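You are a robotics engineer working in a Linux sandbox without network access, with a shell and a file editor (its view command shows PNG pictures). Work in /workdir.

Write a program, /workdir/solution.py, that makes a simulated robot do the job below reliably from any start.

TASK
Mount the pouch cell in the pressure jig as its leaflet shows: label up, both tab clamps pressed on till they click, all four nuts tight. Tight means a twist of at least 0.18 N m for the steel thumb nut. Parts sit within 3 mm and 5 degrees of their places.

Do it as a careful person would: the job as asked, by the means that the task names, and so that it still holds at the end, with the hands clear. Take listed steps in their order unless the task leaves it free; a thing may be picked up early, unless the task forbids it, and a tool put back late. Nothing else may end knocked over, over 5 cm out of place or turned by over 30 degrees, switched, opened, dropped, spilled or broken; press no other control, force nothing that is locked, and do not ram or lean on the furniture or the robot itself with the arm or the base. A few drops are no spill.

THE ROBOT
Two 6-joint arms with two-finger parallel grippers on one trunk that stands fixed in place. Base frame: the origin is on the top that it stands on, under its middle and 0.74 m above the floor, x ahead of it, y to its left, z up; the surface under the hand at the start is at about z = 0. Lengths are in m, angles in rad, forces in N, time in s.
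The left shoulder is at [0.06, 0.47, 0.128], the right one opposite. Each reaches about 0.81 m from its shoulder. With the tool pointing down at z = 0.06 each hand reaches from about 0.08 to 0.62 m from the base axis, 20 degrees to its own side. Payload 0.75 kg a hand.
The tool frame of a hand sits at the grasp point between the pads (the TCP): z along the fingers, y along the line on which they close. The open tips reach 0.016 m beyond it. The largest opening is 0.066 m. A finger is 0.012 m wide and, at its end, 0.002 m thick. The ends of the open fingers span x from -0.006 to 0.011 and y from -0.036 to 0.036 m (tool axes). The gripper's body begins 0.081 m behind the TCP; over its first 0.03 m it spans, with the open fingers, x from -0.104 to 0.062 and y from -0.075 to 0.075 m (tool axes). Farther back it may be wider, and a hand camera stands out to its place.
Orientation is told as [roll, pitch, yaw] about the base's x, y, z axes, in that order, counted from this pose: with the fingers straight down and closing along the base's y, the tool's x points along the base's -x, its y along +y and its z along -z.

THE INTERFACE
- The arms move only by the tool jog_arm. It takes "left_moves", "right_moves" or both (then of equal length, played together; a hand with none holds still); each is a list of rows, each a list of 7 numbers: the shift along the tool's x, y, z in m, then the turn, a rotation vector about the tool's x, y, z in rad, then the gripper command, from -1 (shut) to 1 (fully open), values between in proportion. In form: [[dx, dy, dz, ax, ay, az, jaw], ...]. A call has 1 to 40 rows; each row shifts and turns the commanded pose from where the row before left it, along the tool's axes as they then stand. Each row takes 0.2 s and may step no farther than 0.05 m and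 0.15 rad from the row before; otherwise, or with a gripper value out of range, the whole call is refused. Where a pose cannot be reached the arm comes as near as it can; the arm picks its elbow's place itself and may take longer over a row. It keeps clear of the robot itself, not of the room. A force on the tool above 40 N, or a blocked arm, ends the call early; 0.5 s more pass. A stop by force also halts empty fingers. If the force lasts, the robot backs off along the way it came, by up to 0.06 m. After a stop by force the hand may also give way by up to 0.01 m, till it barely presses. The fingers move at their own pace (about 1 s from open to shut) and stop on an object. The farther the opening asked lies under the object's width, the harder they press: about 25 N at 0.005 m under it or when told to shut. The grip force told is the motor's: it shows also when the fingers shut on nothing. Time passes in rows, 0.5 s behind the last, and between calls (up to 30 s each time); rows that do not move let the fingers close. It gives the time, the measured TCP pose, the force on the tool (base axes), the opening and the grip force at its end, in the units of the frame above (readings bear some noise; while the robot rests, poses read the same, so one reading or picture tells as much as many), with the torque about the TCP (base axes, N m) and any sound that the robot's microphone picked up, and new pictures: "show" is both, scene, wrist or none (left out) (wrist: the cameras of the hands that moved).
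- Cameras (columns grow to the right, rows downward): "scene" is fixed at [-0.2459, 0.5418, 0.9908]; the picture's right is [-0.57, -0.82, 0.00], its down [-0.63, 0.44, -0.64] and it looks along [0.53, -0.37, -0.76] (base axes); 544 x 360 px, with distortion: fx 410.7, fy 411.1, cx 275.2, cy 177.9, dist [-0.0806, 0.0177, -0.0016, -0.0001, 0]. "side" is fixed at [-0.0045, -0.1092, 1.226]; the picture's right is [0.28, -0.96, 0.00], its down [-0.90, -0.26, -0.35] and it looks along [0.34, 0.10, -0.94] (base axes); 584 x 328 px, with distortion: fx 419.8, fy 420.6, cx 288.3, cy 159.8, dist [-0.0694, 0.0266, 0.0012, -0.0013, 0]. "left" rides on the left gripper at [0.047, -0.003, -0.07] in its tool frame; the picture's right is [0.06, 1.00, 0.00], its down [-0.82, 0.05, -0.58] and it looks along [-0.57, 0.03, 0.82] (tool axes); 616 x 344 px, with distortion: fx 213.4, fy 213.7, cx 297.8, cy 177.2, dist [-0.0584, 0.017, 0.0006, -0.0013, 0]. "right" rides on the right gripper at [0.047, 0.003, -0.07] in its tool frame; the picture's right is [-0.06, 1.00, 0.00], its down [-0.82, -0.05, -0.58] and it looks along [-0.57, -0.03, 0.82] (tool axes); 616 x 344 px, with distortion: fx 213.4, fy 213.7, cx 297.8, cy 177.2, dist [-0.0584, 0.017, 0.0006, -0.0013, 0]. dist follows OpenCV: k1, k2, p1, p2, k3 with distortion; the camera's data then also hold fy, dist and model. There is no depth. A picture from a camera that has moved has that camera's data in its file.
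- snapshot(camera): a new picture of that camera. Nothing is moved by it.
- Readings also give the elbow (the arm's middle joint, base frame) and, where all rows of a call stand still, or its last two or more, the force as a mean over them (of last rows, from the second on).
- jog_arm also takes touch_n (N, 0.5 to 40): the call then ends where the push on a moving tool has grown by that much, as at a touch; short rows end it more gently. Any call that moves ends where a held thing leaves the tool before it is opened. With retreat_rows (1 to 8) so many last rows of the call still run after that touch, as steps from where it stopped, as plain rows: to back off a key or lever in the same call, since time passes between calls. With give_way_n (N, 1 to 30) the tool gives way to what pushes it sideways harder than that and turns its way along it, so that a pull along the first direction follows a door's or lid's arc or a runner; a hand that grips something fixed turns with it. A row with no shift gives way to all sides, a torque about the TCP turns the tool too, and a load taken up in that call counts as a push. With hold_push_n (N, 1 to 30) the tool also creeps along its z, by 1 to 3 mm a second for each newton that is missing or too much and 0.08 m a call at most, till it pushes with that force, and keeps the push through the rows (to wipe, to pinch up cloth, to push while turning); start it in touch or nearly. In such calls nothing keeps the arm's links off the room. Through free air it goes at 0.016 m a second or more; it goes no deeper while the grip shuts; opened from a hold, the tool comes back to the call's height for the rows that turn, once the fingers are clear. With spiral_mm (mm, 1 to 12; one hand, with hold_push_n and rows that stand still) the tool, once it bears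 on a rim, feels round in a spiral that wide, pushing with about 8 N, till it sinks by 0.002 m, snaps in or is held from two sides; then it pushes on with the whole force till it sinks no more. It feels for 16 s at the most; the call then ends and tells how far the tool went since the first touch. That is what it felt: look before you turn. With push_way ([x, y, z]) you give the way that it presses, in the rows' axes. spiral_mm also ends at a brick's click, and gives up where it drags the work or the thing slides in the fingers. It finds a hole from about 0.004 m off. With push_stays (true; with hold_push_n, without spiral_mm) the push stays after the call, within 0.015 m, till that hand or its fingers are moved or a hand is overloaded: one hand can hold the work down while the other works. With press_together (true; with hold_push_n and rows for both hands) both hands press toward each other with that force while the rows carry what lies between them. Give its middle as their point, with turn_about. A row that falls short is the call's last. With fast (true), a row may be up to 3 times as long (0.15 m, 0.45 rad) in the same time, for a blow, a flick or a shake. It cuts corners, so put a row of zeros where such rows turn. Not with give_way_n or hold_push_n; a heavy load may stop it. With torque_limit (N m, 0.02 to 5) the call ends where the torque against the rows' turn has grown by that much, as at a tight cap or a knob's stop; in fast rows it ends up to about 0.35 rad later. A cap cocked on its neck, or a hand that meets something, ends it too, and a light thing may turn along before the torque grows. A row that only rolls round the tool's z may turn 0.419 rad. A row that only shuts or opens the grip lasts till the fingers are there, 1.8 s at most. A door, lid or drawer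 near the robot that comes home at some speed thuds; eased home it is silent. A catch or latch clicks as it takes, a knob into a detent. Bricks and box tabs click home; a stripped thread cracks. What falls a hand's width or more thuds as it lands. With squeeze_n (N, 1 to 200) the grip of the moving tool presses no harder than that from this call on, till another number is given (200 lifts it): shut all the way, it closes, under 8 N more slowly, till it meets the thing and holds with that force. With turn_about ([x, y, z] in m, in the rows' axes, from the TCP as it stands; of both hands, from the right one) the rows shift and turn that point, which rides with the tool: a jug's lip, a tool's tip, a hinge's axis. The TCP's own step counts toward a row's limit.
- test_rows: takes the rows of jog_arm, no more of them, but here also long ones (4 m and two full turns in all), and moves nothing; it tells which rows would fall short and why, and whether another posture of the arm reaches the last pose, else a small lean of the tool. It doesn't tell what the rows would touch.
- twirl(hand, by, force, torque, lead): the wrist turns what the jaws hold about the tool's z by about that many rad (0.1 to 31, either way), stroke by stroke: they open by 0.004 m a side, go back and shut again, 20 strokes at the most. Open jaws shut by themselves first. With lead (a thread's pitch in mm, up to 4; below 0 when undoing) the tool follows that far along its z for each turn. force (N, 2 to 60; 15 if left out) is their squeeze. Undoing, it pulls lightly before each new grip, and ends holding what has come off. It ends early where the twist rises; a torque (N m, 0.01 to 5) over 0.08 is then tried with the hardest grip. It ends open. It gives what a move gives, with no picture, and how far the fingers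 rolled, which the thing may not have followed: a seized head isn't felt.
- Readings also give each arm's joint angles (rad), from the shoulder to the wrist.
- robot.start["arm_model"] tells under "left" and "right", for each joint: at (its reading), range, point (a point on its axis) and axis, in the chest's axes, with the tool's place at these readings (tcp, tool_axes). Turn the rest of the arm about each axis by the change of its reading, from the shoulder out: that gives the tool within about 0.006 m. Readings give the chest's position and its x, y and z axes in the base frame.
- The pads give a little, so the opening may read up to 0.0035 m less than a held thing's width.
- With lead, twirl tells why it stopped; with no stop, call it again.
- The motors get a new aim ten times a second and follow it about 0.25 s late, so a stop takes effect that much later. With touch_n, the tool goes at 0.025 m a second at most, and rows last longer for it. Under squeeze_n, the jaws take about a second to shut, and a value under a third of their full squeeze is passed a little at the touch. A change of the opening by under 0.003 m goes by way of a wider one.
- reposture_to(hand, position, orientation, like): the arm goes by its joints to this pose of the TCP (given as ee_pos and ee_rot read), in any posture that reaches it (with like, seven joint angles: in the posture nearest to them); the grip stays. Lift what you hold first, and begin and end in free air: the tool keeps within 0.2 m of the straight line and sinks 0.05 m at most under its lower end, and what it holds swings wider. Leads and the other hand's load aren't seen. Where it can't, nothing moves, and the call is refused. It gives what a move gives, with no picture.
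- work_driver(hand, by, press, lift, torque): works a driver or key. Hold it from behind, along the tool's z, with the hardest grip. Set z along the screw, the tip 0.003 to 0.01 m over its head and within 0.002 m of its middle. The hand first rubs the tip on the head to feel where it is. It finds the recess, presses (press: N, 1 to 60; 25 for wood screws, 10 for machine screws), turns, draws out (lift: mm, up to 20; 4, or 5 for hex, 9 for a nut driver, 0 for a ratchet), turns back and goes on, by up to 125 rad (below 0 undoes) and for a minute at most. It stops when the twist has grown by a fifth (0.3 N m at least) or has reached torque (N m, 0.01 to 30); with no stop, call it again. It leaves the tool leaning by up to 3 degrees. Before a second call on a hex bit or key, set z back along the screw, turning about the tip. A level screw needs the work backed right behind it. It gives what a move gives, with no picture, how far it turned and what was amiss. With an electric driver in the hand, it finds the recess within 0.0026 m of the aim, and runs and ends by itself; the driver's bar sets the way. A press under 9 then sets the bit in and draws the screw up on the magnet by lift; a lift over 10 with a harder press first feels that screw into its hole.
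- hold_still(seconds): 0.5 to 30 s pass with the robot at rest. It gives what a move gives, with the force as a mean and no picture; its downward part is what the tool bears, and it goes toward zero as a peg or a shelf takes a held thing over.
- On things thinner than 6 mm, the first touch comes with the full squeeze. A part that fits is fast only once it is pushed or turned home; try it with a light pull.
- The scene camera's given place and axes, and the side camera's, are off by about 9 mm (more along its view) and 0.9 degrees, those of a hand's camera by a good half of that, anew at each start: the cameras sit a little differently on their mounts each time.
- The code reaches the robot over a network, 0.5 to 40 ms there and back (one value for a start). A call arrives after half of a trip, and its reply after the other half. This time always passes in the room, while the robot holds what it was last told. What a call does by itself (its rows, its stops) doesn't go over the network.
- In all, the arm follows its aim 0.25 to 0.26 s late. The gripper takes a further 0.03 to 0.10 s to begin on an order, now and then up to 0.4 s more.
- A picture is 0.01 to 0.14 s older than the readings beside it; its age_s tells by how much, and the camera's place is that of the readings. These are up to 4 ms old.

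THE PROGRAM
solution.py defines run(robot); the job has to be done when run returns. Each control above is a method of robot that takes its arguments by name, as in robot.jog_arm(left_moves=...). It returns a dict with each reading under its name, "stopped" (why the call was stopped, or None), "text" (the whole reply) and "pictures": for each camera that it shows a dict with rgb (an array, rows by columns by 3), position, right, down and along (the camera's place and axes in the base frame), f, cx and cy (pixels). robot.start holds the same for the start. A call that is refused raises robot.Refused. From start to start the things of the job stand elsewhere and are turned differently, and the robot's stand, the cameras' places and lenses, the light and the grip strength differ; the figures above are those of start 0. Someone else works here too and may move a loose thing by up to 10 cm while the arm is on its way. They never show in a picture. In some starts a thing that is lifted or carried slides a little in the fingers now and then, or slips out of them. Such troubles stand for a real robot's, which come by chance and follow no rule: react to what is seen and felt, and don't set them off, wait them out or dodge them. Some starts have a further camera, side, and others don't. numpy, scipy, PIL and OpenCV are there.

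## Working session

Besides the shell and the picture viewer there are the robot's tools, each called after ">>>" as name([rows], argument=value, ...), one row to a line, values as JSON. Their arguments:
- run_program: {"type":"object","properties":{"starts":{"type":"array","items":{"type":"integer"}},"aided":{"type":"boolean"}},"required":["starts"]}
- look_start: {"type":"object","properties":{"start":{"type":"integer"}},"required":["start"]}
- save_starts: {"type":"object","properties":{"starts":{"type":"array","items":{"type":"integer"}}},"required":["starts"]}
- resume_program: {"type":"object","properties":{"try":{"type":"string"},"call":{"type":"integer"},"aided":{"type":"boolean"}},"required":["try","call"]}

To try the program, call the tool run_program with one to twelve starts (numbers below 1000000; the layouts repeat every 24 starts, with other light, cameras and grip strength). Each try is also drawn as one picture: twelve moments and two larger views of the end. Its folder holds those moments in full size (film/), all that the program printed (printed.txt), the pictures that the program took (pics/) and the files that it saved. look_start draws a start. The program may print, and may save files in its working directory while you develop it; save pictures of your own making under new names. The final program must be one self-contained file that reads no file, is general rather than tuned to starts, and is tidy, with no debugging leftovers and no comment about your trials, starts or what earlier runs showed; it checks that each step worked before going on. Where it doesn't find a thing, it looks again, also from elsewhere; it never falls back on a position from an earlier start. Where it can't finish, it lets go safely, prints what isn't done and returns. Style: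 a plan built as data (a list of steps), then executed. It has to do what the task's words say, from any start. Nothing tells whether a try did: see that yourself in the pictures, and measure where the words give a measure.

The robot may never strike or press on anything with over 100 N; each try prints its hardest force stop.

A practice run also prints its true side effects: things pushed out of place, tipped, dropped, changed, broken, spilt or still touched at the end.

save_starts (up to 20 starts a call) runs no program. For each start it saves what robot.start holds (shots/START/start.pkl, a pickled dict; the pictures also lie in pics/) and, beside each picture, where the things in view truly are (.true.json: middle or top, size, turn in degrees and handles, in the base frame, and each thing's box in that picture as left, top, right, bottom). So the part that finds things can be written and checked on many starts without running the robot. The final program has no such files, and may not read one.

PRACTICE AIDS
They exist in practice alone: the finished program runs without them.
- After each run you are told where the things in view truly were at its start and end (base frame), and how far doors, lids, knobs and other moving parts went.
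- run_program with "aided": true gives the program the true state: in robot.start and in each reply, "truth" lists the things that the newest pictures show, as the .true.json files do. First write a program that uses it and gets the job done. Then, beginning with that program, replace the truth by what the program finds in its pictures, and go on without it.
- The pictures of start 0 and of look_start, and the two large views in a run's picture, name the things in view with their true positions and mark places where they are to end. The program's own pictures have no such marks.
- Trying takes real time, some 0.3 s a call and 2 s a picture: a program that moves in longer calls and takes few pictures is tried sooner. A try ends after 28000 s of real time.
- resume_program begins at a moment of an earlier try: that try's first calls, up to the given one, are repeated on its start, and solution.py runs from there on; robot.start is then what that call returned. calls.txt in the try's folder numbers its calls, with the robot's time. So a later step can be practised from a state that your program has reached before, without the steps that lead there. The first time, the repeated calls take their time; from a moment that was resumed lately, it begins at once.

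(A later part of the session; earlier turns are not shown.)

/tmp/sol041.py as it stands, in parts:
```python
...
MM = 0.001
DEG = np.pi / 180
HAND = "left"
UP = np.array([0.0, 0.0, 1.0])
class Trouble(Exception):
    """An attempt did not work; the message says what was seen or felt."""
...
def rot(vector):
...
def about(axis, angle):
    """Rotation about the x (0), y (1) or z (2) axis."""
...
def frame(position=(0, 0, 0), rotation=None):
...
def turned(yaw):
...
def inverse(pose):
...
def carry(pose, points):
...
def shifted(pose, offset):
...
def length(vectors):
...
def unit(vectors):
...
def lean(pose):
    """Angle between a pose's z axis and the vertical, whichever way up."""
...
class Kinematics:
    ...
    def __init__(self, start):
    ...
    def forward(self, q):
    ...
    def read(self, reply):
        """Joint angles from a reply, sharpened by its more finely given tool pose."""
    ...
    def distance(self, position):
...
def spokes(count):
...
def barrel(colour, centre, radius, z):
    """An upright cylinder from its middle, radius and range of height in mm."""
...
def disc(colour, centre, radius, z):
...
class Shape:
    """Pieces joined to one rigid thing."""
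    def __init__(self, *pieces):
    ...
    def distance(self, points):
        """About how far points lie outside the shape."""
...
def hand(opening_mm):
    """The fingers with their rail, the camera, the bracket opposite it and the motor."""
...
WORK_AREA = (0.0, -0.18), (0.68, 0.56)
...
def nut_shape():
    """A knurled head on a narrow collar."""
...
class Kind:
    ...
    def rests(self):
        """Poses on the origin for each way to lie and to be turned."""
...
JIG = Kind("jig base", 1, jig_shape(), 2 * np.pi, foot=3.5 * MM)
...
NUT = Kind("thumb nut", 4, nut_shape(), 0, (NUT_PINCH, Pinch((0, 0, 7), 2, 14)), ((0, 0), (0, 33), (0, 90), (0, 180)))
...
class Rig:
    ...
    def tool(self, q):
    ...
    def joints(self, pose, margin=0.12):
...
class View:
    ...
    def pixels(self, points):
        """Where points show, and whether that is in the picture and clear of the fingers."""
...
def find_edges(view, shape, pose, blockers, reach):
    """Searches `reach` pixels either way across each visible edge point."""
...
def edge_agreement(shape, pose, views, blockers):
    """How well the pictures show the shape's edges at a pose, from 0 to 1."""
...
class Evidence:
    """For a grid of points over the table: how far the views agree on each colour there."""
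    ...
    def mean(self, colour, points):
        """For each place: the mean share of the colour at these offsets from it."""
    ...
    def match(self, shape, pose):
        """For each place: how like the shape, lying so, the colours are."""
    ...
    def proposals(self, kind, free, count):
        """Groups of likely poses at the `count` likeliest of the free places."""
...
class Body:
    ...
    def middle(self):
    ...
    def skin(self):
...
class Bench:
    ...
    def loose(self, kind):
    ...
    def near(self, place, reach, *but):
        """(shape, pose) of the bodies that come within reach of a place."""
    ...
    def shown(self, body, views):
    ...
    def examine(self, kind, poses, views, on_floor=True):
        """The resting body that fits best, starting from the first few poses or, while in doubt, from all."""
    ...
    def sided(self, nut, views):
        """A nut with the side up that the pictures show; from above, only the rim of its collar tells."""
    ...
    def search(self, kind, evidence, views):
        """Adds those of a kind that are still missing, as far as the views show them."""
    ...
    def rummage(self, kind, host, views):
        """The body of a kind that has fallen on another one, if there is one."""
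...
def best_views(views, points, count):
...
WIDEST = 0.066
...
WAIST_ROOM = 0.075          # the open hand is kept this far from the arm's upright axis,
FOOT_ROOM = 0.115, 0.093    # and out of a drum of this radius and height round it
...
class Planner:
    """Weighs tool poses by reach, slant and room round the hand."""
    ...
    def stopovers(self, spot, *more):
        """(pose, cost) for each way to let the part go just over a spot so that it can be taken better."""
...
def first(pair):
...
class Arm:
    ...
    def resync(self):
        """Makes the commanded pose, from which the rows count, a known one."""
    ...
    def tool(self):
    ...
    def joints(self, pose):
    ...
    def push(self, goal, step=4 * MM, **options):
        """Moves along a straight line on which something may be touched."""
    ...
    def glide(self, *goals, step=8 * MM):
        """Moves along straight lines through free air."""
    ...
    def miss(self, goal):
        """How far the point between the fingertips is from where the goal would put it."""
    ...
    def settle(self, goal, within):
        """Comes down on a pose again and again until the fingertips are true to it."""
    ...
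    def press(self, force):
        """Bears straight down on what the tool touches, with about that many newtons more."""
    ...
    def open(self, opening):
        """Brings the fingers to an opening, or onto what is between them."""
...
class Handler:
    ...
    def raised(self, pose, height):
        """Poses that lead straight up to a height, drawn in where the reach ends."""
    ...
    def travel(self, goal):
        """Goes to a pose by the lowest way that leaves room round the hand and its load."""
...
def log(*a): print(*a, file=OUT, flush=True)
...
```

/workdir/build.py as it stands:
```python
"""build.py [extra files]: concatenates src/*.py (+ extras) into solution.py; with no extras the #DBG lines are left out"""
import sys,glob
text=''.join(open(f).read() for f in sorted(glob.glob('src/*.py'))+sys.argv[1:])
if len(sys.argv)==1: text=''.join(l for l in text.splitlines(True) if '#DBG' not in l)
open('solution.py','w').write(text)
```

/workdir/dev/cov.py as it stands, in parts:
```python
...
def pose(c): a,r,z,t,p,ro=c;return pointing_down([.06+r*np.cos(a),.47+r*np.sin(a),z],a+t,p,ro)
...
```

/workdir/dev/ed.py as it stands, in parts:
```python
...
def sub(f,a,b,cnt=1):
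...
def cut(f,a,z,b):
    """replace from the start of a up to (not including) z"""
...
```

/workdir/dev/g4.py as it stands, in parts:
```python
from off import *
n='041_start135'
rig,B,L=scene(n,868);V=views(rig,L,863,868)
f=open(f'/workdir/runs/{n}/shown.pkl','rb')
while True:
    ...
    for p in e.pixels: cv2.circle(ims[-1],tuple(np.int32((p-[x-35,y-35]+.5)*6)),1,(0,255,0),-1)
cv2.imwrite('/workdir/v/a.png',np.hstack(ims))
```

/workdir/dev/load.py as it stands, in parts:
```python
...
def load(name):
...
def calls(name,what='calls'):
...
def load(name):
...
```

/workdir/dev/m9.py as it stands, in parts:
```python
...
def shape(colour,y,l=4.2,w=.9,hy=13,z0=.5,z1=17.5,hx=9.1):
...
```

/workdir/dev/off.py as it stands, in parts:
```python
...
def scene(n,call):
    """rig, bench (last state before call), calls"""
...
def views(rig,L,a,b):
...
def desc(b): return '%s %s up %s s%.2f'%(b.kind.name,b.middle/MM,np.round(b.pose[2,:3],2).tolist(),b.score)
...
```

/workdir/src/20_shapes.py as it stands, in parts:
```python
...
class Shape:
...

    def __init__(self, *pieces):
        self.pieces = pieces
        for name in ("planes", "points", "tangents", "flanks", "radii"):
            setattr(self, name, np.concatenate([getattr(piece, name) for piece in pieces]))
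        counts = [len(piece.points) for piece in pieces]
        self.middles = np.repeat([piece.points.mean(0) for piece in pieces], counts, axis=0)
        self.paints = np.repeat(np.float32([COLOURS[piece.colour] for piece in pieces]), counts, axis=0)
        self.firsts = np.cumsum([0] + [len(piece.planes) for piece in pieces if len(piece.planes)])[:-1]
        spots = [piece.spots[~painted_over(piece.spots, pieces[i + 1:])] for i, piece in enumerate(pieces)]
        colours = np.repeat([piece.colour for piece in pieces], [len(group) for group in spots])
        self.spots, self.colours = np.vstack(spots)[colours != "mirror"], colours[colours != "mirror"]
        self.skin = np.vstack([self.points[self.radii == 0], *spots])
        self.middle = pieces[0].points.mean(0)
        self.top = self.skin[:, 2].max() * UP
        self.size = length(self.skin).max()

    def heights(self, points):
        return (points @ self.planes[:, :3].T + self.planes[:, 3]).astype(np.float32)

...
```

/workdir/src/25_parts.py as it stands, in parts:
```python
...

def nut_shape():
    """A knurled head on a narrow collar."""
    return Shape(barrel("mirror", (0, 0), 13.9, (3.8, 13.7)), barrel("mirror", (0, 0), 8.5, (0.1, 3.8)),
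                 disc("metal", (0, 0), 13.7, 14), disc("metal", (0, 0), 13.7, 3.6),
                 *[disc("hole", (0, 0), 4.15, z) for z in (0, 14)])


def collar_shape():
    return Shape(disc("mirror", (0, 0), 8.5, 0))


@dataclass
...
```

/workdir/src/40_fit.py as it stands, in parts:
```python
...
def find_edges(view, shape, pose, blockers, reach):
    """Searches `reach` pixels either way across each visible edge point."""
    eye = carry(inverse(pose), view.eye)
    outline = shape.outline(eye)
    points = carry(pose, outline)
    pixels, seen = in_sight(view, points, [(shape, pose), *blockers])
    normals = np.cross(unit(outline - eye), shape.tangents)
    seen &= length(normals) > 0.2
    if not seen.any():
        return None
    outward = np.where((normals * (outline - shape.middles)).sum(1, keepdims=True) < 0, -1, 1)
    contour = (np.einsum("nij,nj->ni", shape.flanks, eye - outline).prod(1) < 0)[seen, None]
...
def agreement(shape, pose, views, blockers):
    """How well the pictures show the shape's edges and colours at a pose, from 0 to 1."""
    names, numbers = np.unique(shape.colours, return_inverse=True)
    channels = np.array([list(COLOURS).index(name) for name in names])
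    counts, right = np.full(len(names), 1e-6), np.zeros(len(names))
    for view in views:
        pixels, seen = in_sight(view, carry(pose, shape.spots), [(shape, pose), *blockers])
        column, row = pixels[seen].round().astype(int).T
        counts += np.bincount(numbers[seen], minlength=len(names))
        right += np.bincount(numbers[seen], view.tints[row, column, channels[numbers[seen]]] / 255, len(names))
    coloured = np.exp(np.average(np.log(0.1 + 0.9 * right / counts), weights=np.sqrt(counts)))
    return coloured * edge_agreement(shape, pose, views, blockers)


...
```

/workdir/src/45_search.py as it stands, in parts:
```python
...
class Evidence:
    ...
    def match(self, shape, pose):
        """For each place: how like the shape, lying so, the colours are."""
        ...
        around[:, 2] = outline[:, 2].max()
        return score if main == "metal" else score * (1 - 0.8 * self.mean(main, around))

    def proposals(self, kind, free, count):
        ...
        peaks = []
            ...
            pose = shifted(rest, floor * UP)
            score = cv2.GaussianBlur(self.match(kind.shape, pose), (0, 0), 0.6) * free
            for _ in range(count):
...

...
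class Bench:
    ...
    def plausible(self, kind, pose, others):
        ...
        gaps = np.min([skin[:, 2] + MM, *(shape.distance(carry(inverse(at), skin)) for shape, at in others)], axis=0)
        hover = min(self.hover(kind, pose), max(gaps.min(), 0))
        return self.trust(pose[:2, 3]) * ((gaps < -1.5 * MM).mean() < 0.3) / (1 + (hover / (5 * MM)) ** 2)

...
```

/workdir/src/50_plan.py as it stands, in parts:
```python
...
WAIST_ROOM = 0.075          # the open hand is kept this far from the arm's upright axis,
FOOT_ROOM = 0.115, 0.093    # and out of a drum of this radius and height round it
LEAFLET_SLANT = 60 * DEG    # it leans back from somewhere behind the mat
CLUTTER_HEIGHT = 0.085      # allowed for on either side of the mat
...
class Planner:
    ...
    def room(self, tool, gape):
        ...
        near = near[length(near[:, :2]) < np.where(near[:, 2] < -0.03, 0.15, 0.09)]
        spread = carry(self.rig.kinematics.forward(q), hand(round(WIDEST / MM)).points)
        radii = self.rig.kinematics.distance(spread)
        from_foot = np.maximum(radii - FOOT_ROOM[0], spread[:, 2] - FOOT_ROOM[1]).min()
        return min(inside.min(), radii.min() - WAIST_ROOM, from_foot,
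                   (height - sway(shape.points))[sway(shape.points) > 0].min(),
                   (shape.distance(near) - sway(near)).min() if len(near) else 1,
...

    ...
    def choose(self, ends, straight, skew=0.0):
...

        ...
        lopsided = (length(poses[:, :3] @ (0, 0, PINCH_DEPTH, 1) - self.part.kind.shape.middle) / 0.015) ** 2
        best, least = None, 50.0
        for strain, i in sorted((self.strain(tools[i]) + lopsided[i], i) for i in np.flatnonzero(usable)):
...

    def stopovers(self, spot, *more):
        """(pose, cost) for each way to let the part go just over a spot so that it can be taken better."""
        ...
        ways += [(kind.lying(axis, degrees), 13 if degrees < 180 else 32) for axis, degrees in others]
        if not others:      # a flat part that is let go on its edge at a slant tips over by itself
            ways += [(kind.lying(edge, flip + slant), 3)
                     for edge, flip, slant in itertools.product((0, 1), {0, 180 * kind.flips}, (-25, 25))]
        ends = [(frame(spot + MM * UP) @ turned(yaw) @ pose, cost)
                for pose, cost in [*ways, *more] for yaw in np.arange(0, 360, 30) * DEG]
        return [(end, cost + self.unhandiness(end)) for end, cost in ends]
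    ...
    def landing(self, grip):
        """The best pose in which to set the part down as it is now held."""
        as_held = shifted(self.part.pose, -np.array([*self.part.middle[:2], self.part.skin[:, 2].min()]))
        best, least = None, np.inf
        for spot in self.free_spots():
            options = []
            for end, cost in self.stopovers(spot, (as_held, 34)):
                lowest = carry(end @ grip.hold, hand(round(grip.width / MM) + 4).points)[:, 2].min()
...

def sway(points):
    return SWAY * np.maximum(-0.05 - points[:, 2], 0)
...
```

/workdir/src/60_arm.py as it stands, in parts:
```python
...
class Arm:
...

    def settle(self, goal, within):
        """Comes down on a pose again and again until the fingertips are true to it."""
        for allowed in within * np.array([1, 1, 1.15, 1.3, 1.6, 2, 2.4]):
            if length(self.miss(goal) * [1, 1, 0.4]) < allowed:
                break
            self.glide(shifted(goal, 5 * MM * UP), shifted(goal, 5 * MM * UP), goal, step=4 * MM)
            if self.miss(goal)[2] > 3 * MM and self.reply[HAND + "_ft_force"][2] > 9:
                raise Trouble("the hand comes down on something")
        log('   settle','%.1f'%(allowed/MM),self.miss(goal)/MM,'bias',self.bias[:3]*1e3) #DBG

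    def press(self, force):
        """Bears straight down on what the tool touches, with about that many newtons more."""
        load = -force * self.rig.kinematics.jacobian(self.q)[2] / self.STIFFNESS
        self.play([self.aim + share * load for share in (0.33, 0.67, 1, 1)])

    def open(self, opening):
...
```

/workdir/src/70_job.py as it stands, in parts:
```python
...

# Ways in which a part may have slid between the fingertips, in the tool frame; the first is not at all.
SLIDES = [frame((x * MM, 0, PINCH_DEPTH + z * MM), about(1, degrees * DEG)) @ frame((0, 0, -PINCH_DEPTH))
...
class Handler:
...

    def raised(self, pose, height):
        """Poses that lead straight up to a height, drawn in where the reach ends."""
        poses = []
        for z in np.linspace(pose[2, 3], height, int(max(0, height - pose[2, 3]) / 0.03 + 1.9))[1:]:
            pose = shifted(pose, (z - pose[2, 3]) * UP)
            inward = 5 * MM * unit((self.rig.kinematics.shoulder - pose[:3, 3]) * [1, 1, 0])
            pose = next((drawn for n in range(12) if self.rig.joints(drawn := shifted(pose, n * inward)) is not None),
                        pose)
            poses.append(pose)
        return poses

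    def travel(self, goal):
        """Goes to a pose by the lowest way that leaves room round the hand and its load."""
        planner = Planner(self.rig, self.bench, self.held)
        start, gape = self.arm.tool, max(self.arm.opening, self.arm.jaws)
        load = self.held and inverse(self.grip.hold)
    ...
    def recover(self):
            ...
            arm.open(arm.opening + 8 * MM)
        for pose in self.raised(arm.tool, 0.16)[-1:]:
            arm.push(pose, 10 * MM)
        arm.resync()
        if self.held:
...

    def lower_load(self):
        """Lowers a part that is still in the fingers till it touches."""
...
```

```bash
cd /workdir && grep -h "^ fallen" runs/0[34]*/log.txt | cut -c1-120 | tail -50; cat dev/ed.py; sed -n 40,95p src/10_geometry.py
```

```text
 fallen [341.  225.   42.9] lean 30 ['0.66', '0.66', '0.66', '0.66', '0.66'] [71]
 fallen [341.5 223.7  41.2] lean 33 ['0.65', '0.65', '0.65', '0.65', '0.65'] [130]
 fallen [202.  236.   42.4] lean 19 ['0.46', '0.46', '0.46', '0.46', '0.46'] [99]
 fallen [206.6 219.4  90.7] lean 30 ['0.45', '0.45', '0.45', '0.45', '0.45'] [451]
 fallen [355.4 238.8  47.6] lean 9 ['0.60', '0.60', '0.60', '0.60', '0.60'] [286]
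 fallen [349.2 229.7  88.1] lean 67 ['0.48', '0.48', '0.48', '0.48', '0.48'] [372]
 fallen [347.6 226.6 109. ] lean 0 ['0.55', '0.56', '0.55', '0.56', '0.55'] [625]
 fallen [343.9 205.8  42.8] lean 36 ['0.61', '0.61', '0.61', '0.61', '0.61'] [72]
 fallen [345.4 209.3  41.7] lean 33 ['0.64', '0.64', '0.64', '0.64', '0.64'] [161]
 fallen [343.7 218.2  48.3] lean 8 ['0.45', '0.45', '0.45', '0.45', '0.45'] [594]
 fallen [371.6 155.7  21. ] lean 0 ['0.07', '0.07', '0.07', '0.07', '0.07'] [735]
 fallen [337.3 237.8  79.2] lean 42 ['0.51', '0.51', '0.51', '0.51', '0.51'] [328]
 fallen [339.8 214.4  39.7] lean 28 ['0.48', '0.48', '0.48', '0.48', '0.48'] [96]
 fallen [344.4 215.4  41.1] lean 31 ['0.46', '0.45', '0.46', '0.46', '0.45'] [133]
 fallen [345.3 218.4  41.4] lean 32 ['0.46', '0.46', '0.46', '0.46', '0.46'] [160]
 fallen [279.8 213.4  44. ] lean 17 ['0.47', '0.47', '0.47', '0.47', '0.47'] [100]
 fallen [349.1 256.   35.1] lean 22 ['0.39', '0.39', '0.39', '0.39', '0.39'] [238]
 fallen [295.4 204.6  76.9] lean 34 ['0.58', '0.58', '0.58', '0.58', '0.58'] [522]
 fallen [125.1 223.2  40.2] lean 35 ['0.43', '0.43', '0.43', '0.43', '0.43'] [93]
 fallen [124.9 212.8  36.6] lean 25 ['0.45', '0.45', '0.45', '0.45', '0.45'] [150]
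 fallen [124.9 215.5  82.1] lean 58 ['0.51', '0.51', '0.51', '0.51', '0.51'] [431]
 fallen [202.1 207.2  46.3] lean 8 ['0.58', '0.58', '0.58', '0.58', '0.58'] [241]
 fallen [215.6 211.4  96.6] lean 39 ['0.57', '0.57', '0.57', '0.57', '0.57'] [504]
 fallen [208.1 182.3  37.1] lean 33 ['0.59', '0.59', '0.59', '0.59', '0.59'] [92]
 fallen [200.7 174.9  52. ] lean 32 ['0.44', '0.44', '0.44', '0.44', '0.44'] [331]
 fallen [121.2 194.3  18.4] lean 29 ['0.44', '0.44', '0.44', '0.44', '0.44'] [417]
 fallen [339.9 206.1  47.8] lean 12 ['0.50', '0.50', '0.50', '0.50', '0.50'] [120]
 fallen [332.5 217.6  70. ] lean 67 ['0.22', '0.22', '0.22', '0.39', '0.39'] [343]
 fallen [370.  241.5  21. ] lean 0 ['0.08', '0.08', '0.09', '0.08', '0.08'] [508]
 fallen [341.4 229.7  41.9] lean 27 ['0.65', '0.65', '0.65', '0.65', '0.66'] [73]
 fallen [385.  158.5  34.3] lean 41 ['0.58', '0.58', '0.58', '0.58', '0.58'] [107]
 fallen [342.9 205.6  42.5] lean 35 ['0.59', '0.59', '0.59', '0.59', '0.60'] [72]
 fallen [343.3 215.6  40.9] lean 30 ['0.45', '0.45', '0.45', '0.45', '0.46'] [95]
 fallen [139.  184.5  39.1] lean 35 ['0.55', '0.55', '0.55', '0.55', '0.56'] [94]
 fallen [212.4 183.   39.7] lean 36 ['0.57', '0.57', '0.57', '0.58', '0.58'] [93]
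 fallen [278.1 228.4  47.5] lean 78 ['0.32', '0.33', '0.34', '0.36', '0.38'] [660]
import glob
def sub(f,a,b,cnt=1):
    f=glob.glob('/workdir/src/%s*'%f)[0] if len(f)<3 else f
    s=open(f).read();assert a in s,(f,a);open(f,'w').write(s.replace(a,b,cnt))
def cut(f,a,z,b):
    """replace from the start of a up to (not including) z"""
    f=glob.glob('/workdir/src/%s*'%f)[0] if len(f)<3 else f
    s=open(f).read();i=s.index(a);j=s.index(z,i+1) if z else len(s);open(f,'w').write(s[:i]+b+s[j:])
    """Rotation about the x (0), y (1) or z (2) axis."""
    i, j = (axis + 1) % 3, (axis + 2) % 3
    matrix = np.eye(3)
    matrix[i, i] = matrix[j, j] = np.cos(angle)
    matrix[j, i] = np.sin(angle)
    matrix[i, j] = -matrix[j, i]
    return matrix


def frame(position=(0, 0, 0), rotation=None):
    pose = np.eye(4)
    pose[:3, 3] = position
    if rotation is not None:
        pose[:3, :3] = rotation
    return pose


def turned(yaw):
    return frame(rotation=about(2, yaw))


def inverse(pose):
    return frame(-pose[:3, :3].T @ pose[:3, 3], pose[:3, :3].T)


def carry(pose, points):
    return np.asarray(points) @ pose[:3, :3].T + pose[:3, 3]


def twist(vector):
    """Pose from a shift and a rotation vector."""
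    return frame(vector[:3], rot(vector[3:]))


def untwist(pose):
    return np.r_[pose[:3, 3], rotvec(pose[:3, :3])]


def shifted(pose, offset):
    return frame(pose[:3, 3] + offset, pose[:3, :3])


def between(start, goal, share):
    """The pose a share of the way along the straight line from one pose to another."""
    return start @ twist(share * untwist(inverse(start) @ goal))


def length(vectors):
    return np.linalg.norm(vectors, axis=-1)


def unit(vectors):
    return vectors / np.maximum(length(vectors), 1e-12)[..., None]


def wrap(angle):
```

```bash
cd /workdir/dev && cat > e1.py <<'E'
from ed import *
sub('20','''    def __init__(self, *pieces):
        self.pieces = pieces
''','''    def __init__(self, *pieces, on_side=None):
        self.pieces, self.on_side = pieces, on_side
''')
sub('20','''    def heights(self, points):''','''    def looks(self, pose):
        """The shape in the colours that it has at a pose: a polished face is grey only while it mirrors the ceiling."""
        return self.on_side if self.on_side and lean(pose) > 55 * DEG else self

    def heights(self, points):''')
cut('25','def nut_shape():','def collar_shape','''def nut_shape():
    """A knurled head on a narrow collar."""
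    def body(colour):
        return [barrel(colour, (0, 0), 13.9, (3.8, 13.7)), barrel("mirror", (0, 0), 8.5, (0.1, 3.8))]

    holes = [disc("hole", (0, 0), 4.15, z) for z in (0, 14)]
    return Shape(*body("mirror"), *[disc("metal", (0, 0), 13.7, z) for z in (14, 3.6)], *holes,
                 on_side=Shape(*body("metal"), *[disc("mirror", (0, 0), 13.7, z) for z in (14, 3.6)], *holes))


''')
sub('40','''    eye = carry(inverse(pose), view.eye)
    outline''','''    shape, eye = shape.looks(pose), carry(inverse(pose), view.eye)
    outline''')
sub('40','''    names, numbers = np.unique(shape.colours''','''    shape = shape.looks(pose)
    names, numbers = np.unique(shape.colours''')
sub('45','self.match(kind.shape, pose)','self.match(kind.shape.looks(pose), pose)')
E
python e1.py; cat > g5.py <<'E'
from off import *
n='041_start135'
rig,B,L=scene(n,868);V=views(rig,L,863,868)
f=open(f'/workdir/runs/{n}/shown.pkl','rb');P0=None
while True:
    r=pickle.load(f)
    if r[0]==858: H=inverse(rig.tool(r[3]))@r[5][0][1]
    if r[0]==868: P=r[5][0][1];break
B.bodies=[b for b in B.bodies if not(b.kind is NUT and b.seat is None)]
P1=rig.tool(rig.kinematics.read(L[860]['r']))@H
ev=Evidence(V,P[:2,3]-.05,P[:2,3]+.05);free=length(ev.places-P[:2,3])<.03
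F=[B.examine(NUT,[P],V,on_floor=False),B.examine(NUT,[P1],V,on_floor=False),*[B.examine(NUT,p,V) for p in ev.proposals(NUT,free,1)]]
for b in F: print(desc(b),b.pose[:3,2],desc(s:=B.sided(b,V)),s.pose[:3,2])
P=max(F,key=score_of).pose;S=NUT.shape;print(edge_agreement(S,P,V,[]))
ims=[]
for v in V:
    x,y=v.pixels(carry(P,S.middle)[None])[0][0].astype(int);ims.append(cv2.resize(v.rgb[y-35:y+35,x-35:x+35,::-1],None,fx=6,fy=6,interpolation=cv2.INTER_CUBIC))
    e=find_edges(v,S,P,[],2)
    for p in e.pixels: cv2.circle(ims[-1],tuple(np.int32((p-[x-35,y-35]+.5)*6)),1,(0,255,0),-1)
cv2.imwrite('/workdir/v/a.png',np.hstack(ims))
rig,B,L=scene(n,1079);V=views(rig,L,1080,1116);print(len(V));t=time.time()
B.bodies=[b for b in B.bodies if not(b.kind is NUT and b.seat is None)]
B.search(NUT,Evidence(V,*WORK_AREA),V);print([desc(b) for b in B.loose(NUT)],[desc(b) for b in B.last],time.time()-t)
rig,B,L=scene(n,660);V=views(rig,L,655,660);print(len(V));t=time.time()
B.bodies=[b for b in B.bodies if not(b.kind is NUT and b.seat is None)]
B.rummage(NUT,B.loose(JIG)[0],V);print([desc(b) for b in B.last],time.time()-t)
E
python g5.py
```

```text
thumb nut [489.3 218.5  17.6] up [0.0, -1.0, -0.02] s0.29 [ 0.  1. -0.] thumb nut [489.2 218.8  17.9] up [0.0, -1.0, 0.0] s0.36 [-0. -1.  0.]
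thumb nut [489.2 218.8  17.9] up [0.0, -1.0, 0.0] s0.36 [-0. -1.  0.] thumb nut [489.2 218.8  17.9] up [0.0, -1.0, 0.0] s0.36 [-0. -1.  0.]
thumb nut [489.3 218.8  17.9] up [0.0, -1.0, 0.0] s0.35 [-0. -1.  0.] thumb nut [489.3 218.8  17.9] up [0.0, -1.0, 0.0] s0.35 [-0. -1.  0.]
0.5595185954706687
18
 ransacked thumb nut [ 374.  -115.    13.6] 0.08 [(array([ 393.8, -130.2,   13.9]), 0.18)]
 ransacked thumb nut [ 456.3 -114.2   11.2] 0.07 [(array([ 468.9, -129.1,   14.5]), 0.17)]
[] ['thumb nut [ 480.7 -125.    16.5] up [0.0, -0.85, 0.53] s0.14', 'thumb nut [ 484.4 -127.3   12.6] up [0.0, -0.85, 0.53] s0.14', 'thumb nut [ 490.4 -128.9   14.7] up [0.0, -0.75, 0.66] s0.15', 'thumb nut [ 438.7 -127.6   11.7] up [0.0, -0.85, 0.52] s0.16', 'thumb nut [ 468.9 -129.1   14.5] up [0.0, -0.79, 0.61] s0.17'] 54.62736773490906
3
['thumb nut [247.6 209.4  28.5] up [0.0, -0.98, 0.19] s0.31', 'thumb nut [247.4 209.4  28.7] up [0.0, -0.98, 0.2] s0.32', 'thumb nut [247.5 209.4  28.6] up [0.0, -0.98, 0.19] s0.32', 'thumb nut [247.9 209.4  28.6] up [0.0, -0.98, 0.19] s0.33', 'thumb nut [276.4 215.7  52.4] up [0.0, -0.99, -0.12] s0.35'] 23.137309312820435
```

```bash
cd /workdir/dev && cat > g6.py <<'E'
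import pickle,glob,numpy as np
free=[];low=[]
for d in sorted(glob.glob('/workdir/runs/041_*'))[:12]:
    f=open(d+'/calls.pkl','rb');R=[]
    while True:
        try:c=pickle.load(f)
        except EOFError:break
        r=c['r'];R.append((c['name'],r['left_ee_pos'][2],r['left_ft_force'],r['left_gripper_force'],r['left_opening'],len(c['kw'].get('left_moves',[])),c['kw'].get('fast')))
    for i,r in enumerate(R):
        if r[0]=='jog_arm' and r[3]<3 and not r[6] and r[5]>3:
            if .033<r[1]<.06: free.append(r[2][2])
            elif r[1]<=.033:
                low.append(r[2][2])
                if r[2][2]>7: print(d[-3:],i,r[1],r[2])
print(len(free),np.percentile(free,[50,90,99,99.7,100]),len(low),np.percentile(low,[50,90,99,100]))
E
python g6.py
```

```text
132 146 0.0157 [-0.3, -0.7, 8.3]
136 56 0.017 [-0.2, 2.2, 10.1]
136 57 0.0168 [-1.4, 4.4, 10.6]
136 187 0.017 [-0.9, 4.2, 8.7]
136 188 0.017 [-3.9, 7.8, 10.2]
137 55 0.0231 [-6.3, 0.0, 10.2]
137 56 0.0232 [-1.1, -0.6, 11.7]
137 57 0.0231 [-3.7, -2.9, 16.7]
137 58 0.023 [-9.1, -0.5, 23.8]
137 259 0.0221 [-1.7, 1.1, 9.9]
137 260 0.0222 [-6.6, 0.8, 8.2]
137 261 0.0221 [-5.3, 0.8, 8.2]
138 79 0.0162 [-1.0, 4.1, 10.8]
138 217 0.0224 [-6.2, -0.4, 7.1]
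142 55 0.0225 [-1.7, 1.3, 13.8]
142 56 0.0223 [-8.4, 5.2, 23.5]
142 57 0.0222 [-3.7, 2.1, 27.1]
142 58 0.0223 [-6.6, 5.3, 32.2]
372 [-0.9     0.8     1.929   2.0887  3.5   ] 669 [-1.1    1.12  11.088 32.2  ]
```

```bash
cd /workdir/dev && cat > g7.py <<'E'
from off import *
n='041_start135'
rig,B,L=scene(n,1079);V=views(rig,L,1080,1116)
B.bodies=[b for b in B.bodies if not(b.kind is NUT and b.seat is None)]
ev=Evidence(V,*WORK_AREA);near=length(ev.places-[.4892,.2188])<.01
for rest in NUT.rests():
    p=shifted(rest,.006*UP);s=cv2.GaussianBlur(ev.match(NUT.shape.looks(p),p),(0,0),.6);print(round(lean(p)/DEG),'%.2f %.2f %d'%(s[near].max(),s.max(),(s>s[near].max()).sum()),end=' | ')
P=frame([.4892,.2188,.018],about(0,np.pi/2))@frame(-NUT.shape.middle);BV=best_views(V,carry(P,NUT.shape.spots),4)
print(desc(B.examine(NUT,[P],BV)),edge_agreement(NUT.shape,P,BV,[]))
ims=[]
for v in BV:
    x,y=v.pixels(carry(P,NUT.shape.middle)[None])[0][0].astype(int);ims.append(cv2.resize(np.pad(v.rgb,((35,35),(35,35),(0,0)))[y:y+70,x:x+70,::-1],None,fx=4,fy=4,interpolation=cv2.INTER_CUBIC))
m=cv2.resize(ev.shares['metal'][9,50:-50,50:-50],(560,560));k=cv2.resize(ev.shares['mat'][6,50:-50,50:-50],(560,560))
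cv2.imwrite('/workdir/v/a.png',np.vstack([np.hstack(ims),cv2.cvtColor(np.hstack([m,k]),cv2.COLOR_GRAY2BGR)]))
E
python g7.py
```

```text
0 0.53 0.90 7590 | 33 0.58 0.92 4482 | 33 0.58 0.94 4794 | 33 0.61 0.94 3702 | 33 0.59 0.92 4485 | 33 0.58 0.93 4655 | 33 0.60 0.93 3945 | 33 0.57 0.91 5294 | 33 0.57 0.91 5152 | 33 0.56 0.91 6202 | 33 0.54 0.91 6992 | 33 0.58 0.91 4768 | 33 0.56 0.92 6025 | 90 0.54 0.85 5011 | 90 0.58 0.82 2722 | 90 0.54 0.78 4922 | 90 0.57 0.84 3575 | 90 0.60 0.86 2366 | 90 0.59 0.82 2429 | 90 0.64 0.83 919 | 90 0.61 0.88 1239 | 90 0.56 0.85 3694 | 90 0.54 0.79 4934 | 90 0.58 0.83 2880 | 90 0.59 0.84 2328 | 90 0.60 0.84 2227 | 0 0.49 0.90 11146 | thumb nut [489.1 218.6  18.2] up [0.0, -1.0, -0.01] s0.35 0.5050793400711806
```

View /workdir/v/a.png

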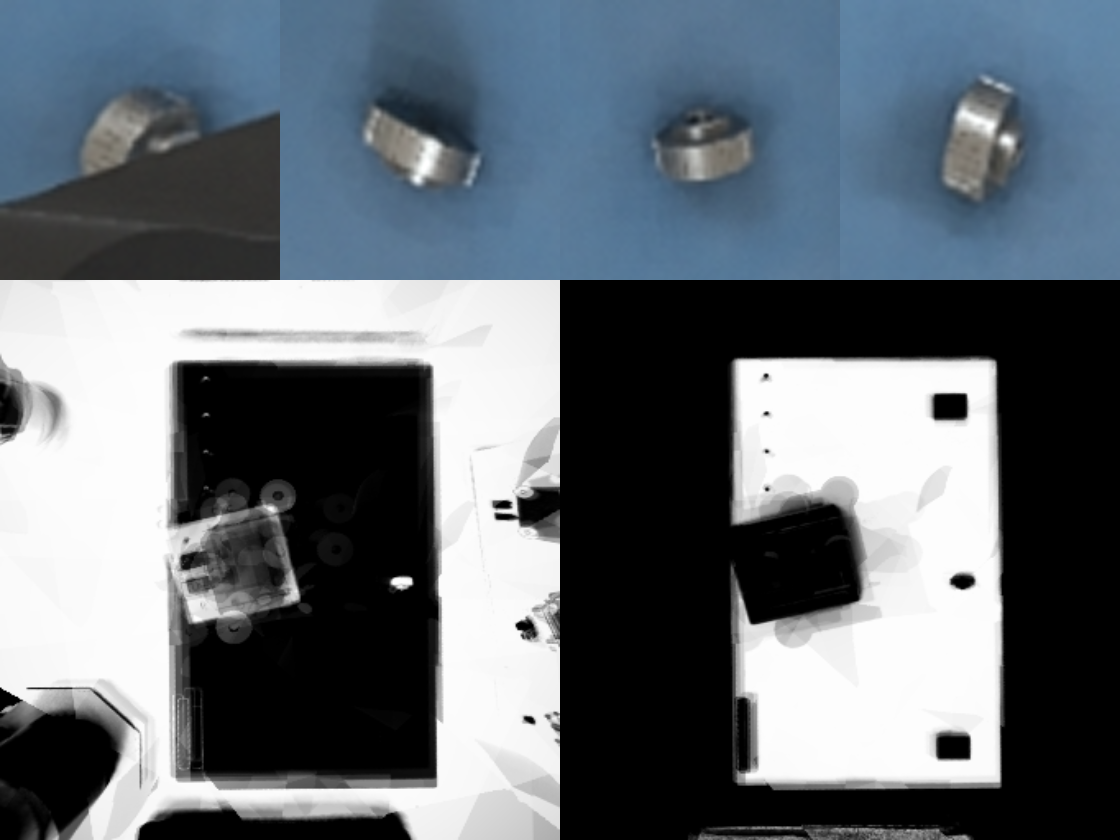

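```bash
cd /workdir/dev && cat > e1.py <<'E'
from ed import *
sub('45','''        return score if main == "metal" else score * (1 - 0.8 * self.mean(main, around))
''','''        if main == "metal":     # so is the table; only the mat sets it off
            return score * (1 + 0.7 * self.mean("mat", around) ** 3)
        return score * (1 - 0.8 * self.mean(main, around))
''')
cut('70','    def raised(self','    def travel(self','''    def raised(self, pose, height):
        """Poses that lead straight up to a height; where the reach ends, the hand is leant or else drawn in."""
        poses = []
        for z in np.linspace(pose[2, 3], height, int(max(0, height - pose[2, 3]) / 0.03 + 1.9))[1:]:
            place = np.array([*pose[:2, 3], z])
            inward = unit((self.rig.kinematics.shoulder - place) * [1, 1, 0])
            axis = np.cross(inward, UP)
            eased = (frame(place + shift * inward, rot(tilt * axis) @ pose[:3, :3]) for shift, tilt in EASINGS)
            pose = next((each for each in eased if self.rig.joints(each) is not None), frame(place, pose[:3, :3]))
            poses.append(pose)
        return poses

''')
sub('70','''# Ways in which a part may have slid''','''# Shifts toward the shoulder and tilts that may bring a pose within reach, the mildest first.
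EASINGS = sorted(itertools.product(np.arange(0, 60, 5) * MM, np.arange(-20, 21, 2) * DEG),
                 key=lambda easing: easing[0] + 0.06 * abs(easing[1]))

# Ways in which a part may have slid''')
sub('70','''        planner = Planner(self.rig, self.bench, self.held)
        start, gape =''','''        if length(self.arm.bias[:3]) > 6 * MM:      # near its own body the robot cuts rows short without a word
            self.arm.resync()
        planner = Planner(self.rig, self.bench, self.held)
        start, gape =''')
sub('70','''        for pose in self.raised(arm.tool, 0.16)[-1:]:
            arm.push(pose, 10 * MM)
''','''        self.shun_body()
        for pose in self.raised(arm.tool, 0.16)[-1:]:
            arm.push(pose, 10 * MM)
''')
sub('70','''    def lower_load(self):''','''    def shun_body(self):
        """Takes one long step up and away from the robot's own body, if the hand is too near it for short ones."""
        kinematics = self.rig.kinematics
        told = kinematics.forward(self.arm.q)
        if leeway(kinematics, told) < 0:
            aside = max(12 * MM * spokes(12), key=lambda aside: leeway(kinematics, shifted(told, aside)))
            self.arm.push(shifted(self.arm.tool, aside + 25 * MM * UP), 40 * MM)

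    def lower_load(self):''')
sub('50','''FOOT_ROOM = 0.115, 0.093    # and out of a drum of this radius and height round it
''','''FOOT_ROOM = 0.115, 0.093    # out of a drum of this radius and height round it,
TRUNK_ROOM = 0.055, 0.085   # and out of another one round the foot of the camera pole
''')
sub('50','''        spread = carry(self.rig.kinematics.forward(q), hand(round(WIDEST / MM)).points)
        radii = self.rig.kinematics.distance(spread)
        from_foot = np.maximum(radii - FOOT_ROOM[0], spread[:, 2] - FOOT_ROOM[1]).min()
        return min(inside.min(), radii.min() - WAIST_ROOM, from_foot,
''','''        return min(inside.min(), leeway(self.rig.kinematics, self.rig.kinematics.forward(q)),
''')
sub('50','''def sway(points):''','''def leeway(kinematics, told):
    """How near the open hand, at a pose as the readings tell it, comes to where the robot will not take it."""
    points = carry(told, hand(round(WIDEST / MM)).points)
    radii, heights = kinematics.distance(points), points[:, 2]
    return min(radii.min() - WAIST_ROOM, np.maximum(radii - FOOT_ROOM[0], heights - FOOT_ROOM[1]).min(),
               np.maximum(length(points[:, :2]) - TRUNK_ROOM[0], heights - TRUNK_ROOM[1]).min())


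def sway(points):''')
sub('50','''    def stopovers(self, spot, *more):''','''    def stopovers(self, spot):''')
sub('50','''        if not others:      # a flat''','''        if not others or kind is NUT:       # a flat''')
sub('50','''        ends = [(frame(spot + MM * UP) @ turned(yaw) @ pose, cost)
                for pose, cost in [*ways, *more] for yaw''','''        ways += [(shifted(self.part.pose, -np.array([*self.part.middle[:2], self.part.skin[:, 2].min()])), 34)]
        ends = [(frame(spot + MM * UP) @ turned(yaw) @ pose, cost)
                for pose, cost in ways for yaw''')
sub('50','''        as_held = shifted(self.part.pose, -np.array([*self.part.middle[:2], self.part.skin[:, 2].min()]))
''','')
sub('50','self.stopovers(spot, (as_held, 34))','self.stopovers(spot)')
sub('50','best, least = None, 50.0','best, least = None, 65.0')
cut('60','    def settle(self','    def press(self','''    def settle(self, goal, within):
        """Comes down on a pose again and again until the fingertips are true to it, or just over what they touch."""
        for allowed in within * np.array([1, 1, 1.15, 1.3, 1.6, 2, 2.4]):
            touching = self.reply[HAND + "_ft_force"][2] > 7
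            if touching and self.miss(goal)[2] > 3 * MM:
                raise Trouble("the hand comes down on something")
            if touching:
                goal = shifted(goal, (max(self.miss(goal)[2], 0) + 0.3 * MM) * UP)
                log('   touching',self.miss(goal)/MM,self.reply['left_ft_force'],NCALL) #DBG
            elif length(self.miss(goal) * [1, 1, 0.4]) < allowed:
                break
            self.glide(shifted(goal, 5 * MM * UP), shifted(goal, 5 * MM * UP), goal, step=4 * MM)
        log('   settle','%.1f'%(allowed/MM),self.miss(goal)/MM,'bias',self.bias[:3]*1e3) #DBG

''')
E
python e1.py; python g5.py | tail -4 | cut -c1-600; python g1.py | tail -5 | cut -c1-300; cat sv.py
```

```text
18
['thumb nut [489.1 218.6  18.2] up [0.0, -1.0, -0.0] s0.35'] ['thumb nut [489.1 218.6  18.2] up [0.0, -1.0, -0.0] s0.35', 'thumb nut [ 456.3 -114.2   11.2] up [0.0, -0.48, -0.88] s0.07', 'thumb nut [ 302.2 -118.1    8.6] up [0.0, -0.18, 0.98] s0.06', 'thumb nut [ 245.3 -122.2    9. ] up [0.0, -0.04, 1.0] s0.06', 'thumb nut [ 476.5 -115.8   11.8] up [0.0, -0.52, 0.86] s0.06', 'thumb nut [ 437.5 -118.3   11.9] up [0.0, -0.53, 0.84] s0.07', 'thumb nut [ 318.3 -115.8   11.7] up [0.0, -0.51, 0.86] s0.05', 'thumb nut [ 346.4 -118.2    5.2] up [0.0, -0.11, -0.99] s0.06', 'thumb nut [ 277.7 -114.4   1
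3
['thumb nut [247.6 206.5  26.8] up [0.0, -1.0, -0.03] s0.30', 'thumb nut [247.4 209.4  28.6] up [0.0, -0.98, 0.2] s0.32', 'thumb nut [247.5 209.4  28.6] up [0.0, -0.98, 0.2] s0.33', 'thumb nut [248.  209.3  28.6] up [0.0, -0.98, 0.19] s0.34', 'thumb nut [247.5 206.1  25.8] up [0.0, -1.0, -0.07] s0.35'] 26.191063404083252
       [-0.9, -0. , -0.3,  0. ],
       [ 0. ,  0. ,  0. ,  1. ]]), width=np.float64(0.028), gape=np.float64(0.043), end=array([[-0.9, -0.5, -0.2,  0.4],
       [ 0.5, -0.8, -0.4,  0.1],
       [ 0. , -0.4,  0.9,  0. ],
       [ 0. ,  0. ,  0. ,  1. ]]), cost=np.float64(8.90412158347836))
from off import *
import json
def truths(s):
    T=[]
    for f in glob.glob(f'/workdir/shots/{s%24}/pics/*.true.json'):
        j=json.load(open(f));j=j if isinstance(j,list) else [v for v in j.values() if isinstance(v,list) and v and isinstance(v[0],dict)][0]
        for t in j:
            if t['name'] in NAMES and not any(u['name']==t['name'] and u['centre']==t['centre'] for u in T):T.append(t)
    return T
def one(n):
    rig,B,L=scene(n,60);V=views(rig,L,0,37);del L;B=Bench(B.mat,rig.kinematics.shoulder);t0=time.time();E=Evidence(V,*WORK_AREA);sc=[];out=[]
    for k in KINDS:
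        B.search(k,E,V);got=B.loose(k);sc.append('%s%d:%02d/%02d'%(k.name[:3],len(got),100*min([b.score for b in got]+[.99]),100*max([b.score for b in B.last if b not in got]+[0])))
    for t in truths(int(n.split('start')[1])):
        k,o=NAMES[t['name']];d,b=min([(length(carry(b.pose,np.array(o)*MM)-t['centre']),b) for b in B.loose(k)]+[(9,None)],key=first)
        tilt=b and np.arccos(min(1,b.pose[2,2] if k.period else abs(b.pose[2,2])))/DEG;tt=t['tilt'] if k.period else min(t['tilt'],180-t['tilt'])
        if d>.012 or abs(tilt-tt)>9 or k is JIG and (tt or tilt>.5): out.append('%s(%d,%d)T%d d%.0f'%(k.name[:3],t['centre'][0]*1e3,t['centre'][1]*1e3,t['tilt'],d*1000)+(' t%.1f s%.2f'%(tilt,b.score) if d<.02 else ''))
    print(n,'%.0fs'%(time.time()-t0),*sc,'|','; '.join(out),flush=True)
if __name__=='__main__':
    import multiprocessing as mp
    with mp.Pool(3) as p: p.map(one,[os.path.basename(r) for a in sys.argv[1:] for r in sorted(glob.glob('/workdir/runs/%s*'%a))],1)
```

```bash
cd /workdir/dev && cat > e1.py <<'E'
from ed import *
cut('60','            touching = self.reply','                log(','''            push, short = self.reply[HAND + "_ft_force"][2], self.miss(goal)[2]
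            if push > 9 and short > 3 * MM:
                raise Trouble("the hand comes down on something")
            if push > 7 and short < 3 * MM:
                goal = shifted(goal, (max(short, 0) + 0.3 * MM) * UP)
''')
E
python e1.py; cat > g8.py <<'E'
from off import *
n='041_start135'
for c,a in ((660,655),(1122,1117)):
    rig,B,L=scene(n,c);V=views(rig,L,a,c);del L
    B.bodies=[b for b in B.bodies if not(b.kind is NUT and b.seat is None)]
    B.rummage(NUT,B.loose(JIG)[0],V)
    for b in B.last:
        g=np.min([s.distance(carry(inverse(at),b.skin)) for s,at in B.near(b.middle,.1)],axis=0);print(desc(b),[(g<-d*MM).mean().round(2).item() for d in (1.5,2.5,3.5)],g.min()/MM)
E
python g8.py; nproc
```

```text
thumb nut [247.6 206.5  26.8] up [0.0, -1.0, -0.03] s0.30 [0.25, 0.19, 0.16] -6.209726
thumb nut [247.4 209.4  28.6] up [0.0, -0.98, 0.2] s0.32 [0.26, 0.15, 0.11] -6.1021023
thumb nut [247.5 209.4  28.6] up [0.0, -0.98, 0.2] s0.33 [0.26, 0.15, 0.11] -6.0574703
thumb nut [248.  209.3  28.6] up [0.0, -0.98, 0.19] s0.34 [0.25, 0.15, 0.12] -6.120488
thumb nut [247.5 206.1  25.8] up [0.0, -1.0, -0.07] s0.35 [0.29, 0.25, 0.14] -6.0496287
thumb nut [266.9 224.8  75.4] up [0.0, -0.99, -0.16] s0.37 [0.0, 0.0, 0.0] -0.059908975
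thumb nut [266.9 224.8  75.4] up [0.0, -0.99, -0.16] s0.39 [0.0, 0.0, 0.0] -0.055876356
thumb nut [266.9 224.9  75.5] up [0.0, -0.99, -0.16] s0.39 [0.0, 0.0, 0.0] -0.05915457
thumb nut [266.8 224.8  75.7] up [0.0, -0.99, -0.16] s0.39 [0.0, 0.0, 0.0] -0.06345896
thumb nut [234.5 208.7  32.4] up [0.0, -1.0, -0.01] s0.41 [0.18, 0.05, 0.0] -3.2108169
2
```

```bash
cd /workdir/dev && cat > e1.py <<'E'
from ed import *
sub('45','''        hover = min(self.hover(kind, pose), max(gaps.min(), 0))
''','''        hover = self.hover(kind, pose)
        if kind.shape.looks(pose) is kind.shape:        # a nut on its rim would roll off other things
            hover = min(hover, max(gaps.min(), 0))
''')
E
python e1.py; cat > x_cut.py <<'E'

_BEGIN=BEGIN
def BEGIN(f,steps):
    global RES
    t=f.arm.robot.start['t'];return _BEGIN(f,steps)[:2 if abs(t-1405)<30 else 1]
_run2=run
def run(robot):
    global RES
    t=robot.start['t'];RES=min([(1405.7,'041_start135/state837.pkl'),(721,'041_start140/state487.pkl'),(1225.8,'041_start142/state751.pkl')],key=lambda x:abs(x[0]-t))[1]
    _run2(robot)
E
sed -i 's/Pool(3)/Pool(2)/' sv.py; timeout 560 python sv.py 041_start13[2-6] 041_start14[0-2] | grep -v ransacked | cut -c1-260; cd ..; python build.py dev/rec.py dev/x_cut.py
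```

```text
041_start132 24s jig1:55/00 top1:77/00 pre1:71/00 pou1:54/00 sil2:55/00 red1:39/00 spr4:51/06 bla1:45/06 thu4:65/04 | top(475,120)T0 d13 t0.1 s0.78; spr(391,-12)T0 d13 t0.3 s0.51; spr(526,-70)T0 d16 t0.2 s0.54; spr(400,-76)T0 d14 t0.2 s0.55; bla(338,-74)T25 d1
041_start133 53s jig1:44/00 top1:73/00 pre1:69/00 pou1:57/00 sil2:40/00 red1:31/04 spr4:44/04 bla1:57/01 thu4:36/14 | jig(180,203)T2 d4 t2.4 s0.45
041_start134 42s jig1:38/00 top1:69/00 pre1:60/00 pou1:40/00 sil2:52/00 red1:24/03 spr4:33/05 bla1:44/04 thu4:51/08 | 
041_start135 29s jig1:46/00 top1:81/00 pre1:83/00 pou1:57/00 sil2:62/00 red1:40/00 spr4:56/05 bla1:68/05 thu4:70/09 | 
041_start140 37s jig1:53/00 top1:77/00 pre1:74/00 pou1:42/00 sil2:56/00 red1:45/02 spr4:50/04 bla1:32/06 thu4:58/15 | jig(149,184)T3 d10 t2.3 s0.53; spr(452,-45)T0 d12 t0.3 s0.50; spr(339,-93)T0 d12 t0.1 s0.56; thu(279,-40)T0 d12 t0.5 s0.76
041_start136 71s jig1:45/00 top1:75/00 pre1:70/00 pou1:52/00 sil2:63/00 red1:42/00 spr4:38/10 bla1:29/29 thu4:39/10 | spr(483,-95)T90 d13 t87.8 s0.38; bla(440,-83)T41 d12 t42.8 s0.29; thu(548,4)T26 d13 t26.2 s0.40
041_start141 60s jig1:52/00 top1:79/00 pre1:79/00 pou1:54/00 sil2:49/00 red1:35/04 spr4:37/07 bla1:32/10 thu4:59/06 | jig(201,203)T3 d5 t3.0 s0.53
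041_start142 61s jig1:46/00 top1:75/00 pre1:72/00 pou1:33/02 sil2:48/00 red1:29/03 spr4:41/04 bla1:55/05 thu4:27/21 | jig(211,185)T3 d5 t2.0 s0.46
```

>>> resume_program(try="041_start135", call=837)

```text
start 135: the program ran to its end; ended at 1749 s after 170 calls; force stops 0; side effects: none; picture: runs/043_start135/film.png
truly, at the start (base frame, m): jig base middle [0.297, 0.21, 0.056], turned -90.0 degrees; silicone pad middle [0.306, 0.056, 0.01], turned -91.0 degrees; silicone pad middle [0.529, 0.379, 0.01], turned -95.0 degrees; pouch cell middle [0.379, 0.395, 0.011], turned -90.0 degrees; pressure plate middle [0.436, 0.271, 0.02], turned 95.0 degrees; black top plate middle [0.475, 0.12, 0.021], turned -90.0 degrees; blue spring middle [0.196, 0.364, 0.015], turned 179.0 degrees; blue spring middle [0.175, 0.261, 0.015], turned 32.0 degrees; blue spring middle [0.351, -0.055, 0.021], turned 128.0 degrees; blue spring middle [0.106, 0.149, 0.015], turned 111.0 degrees; black tab clamp middle [0.294, -0.101, 0.014], turned -156.0 degrees; red tab clamp middle [0.404, 0.475, 0.016], turned 48.0 degrees; steel thumb nut middle [0.23, -0.042, 0.013], turned -153.0 degrees; steel thumb nut middle [0.469, 0.028, 0.013], turned 111.0 degrees; steel thumb nut middle [0.467, -0.043, 0.013], turned -64.0 degrees; steel thumb nut middle [0.159, 0.036, 0.007], turned -176.0 degrees
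truly, at the end (base frame, m): jig base middle [0.298, 0.21, 0.056], turned -90.0 degrees; silicone pad middle [0.321, 0.21, 0.026], turned -90.0 degrees; silicone pad middle [0.32, 0.209, 0.044], turned -90.0 degrees; pouch cell middle [0.302, 0.21, 0.035], turned -90.0 degrees; pressure plate middle [0.321, 0.21, 0.061], turned 90.0 degrees; black top plate middle [0.321, 0.21, 0.101], turned -90.0 degrees; blue spring middle [0.29, 0.26, 0.071], turned 70.0 degrees; blue spring middle [0.35, 0.26, 0.071], turned 158.0 degrees; black tab clamp middle [0.252, 0.226, 0.041], turned -90.0 degrees; red tab clamp middle [0.252, 0.194, 0.041], turned -91.0 degrees; steel thumb nut middle [0.29, 0.26, 0.101], turned 23.0 degrees; steel thumb nut middle [0.29, 0.16, 0.101], turned -169.0 degrees; steel thumb nut middle [0.35, 0.16, 0.101], turned -50.0 degrees; steel thumb nut middle [0.35, 0.26, 0.101], turned 95.0 degrees; grey t-shirt middle [0.371, -0.47, 0.03], its own corners (two of the hem, then the upper outer ends) [[0.425, -0.54, 0.005], [0.408, -0.558, 0.006], [0.342, -0.512, 0.005], [0.359, -0.534, 0.005]], the middle of its top edge [0.337, -0.412, 0.032], 14% lying open; jig kit board middle [0.375, 0.21, 0.01], turned -90.0 degrees
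The cell is mounted.
```

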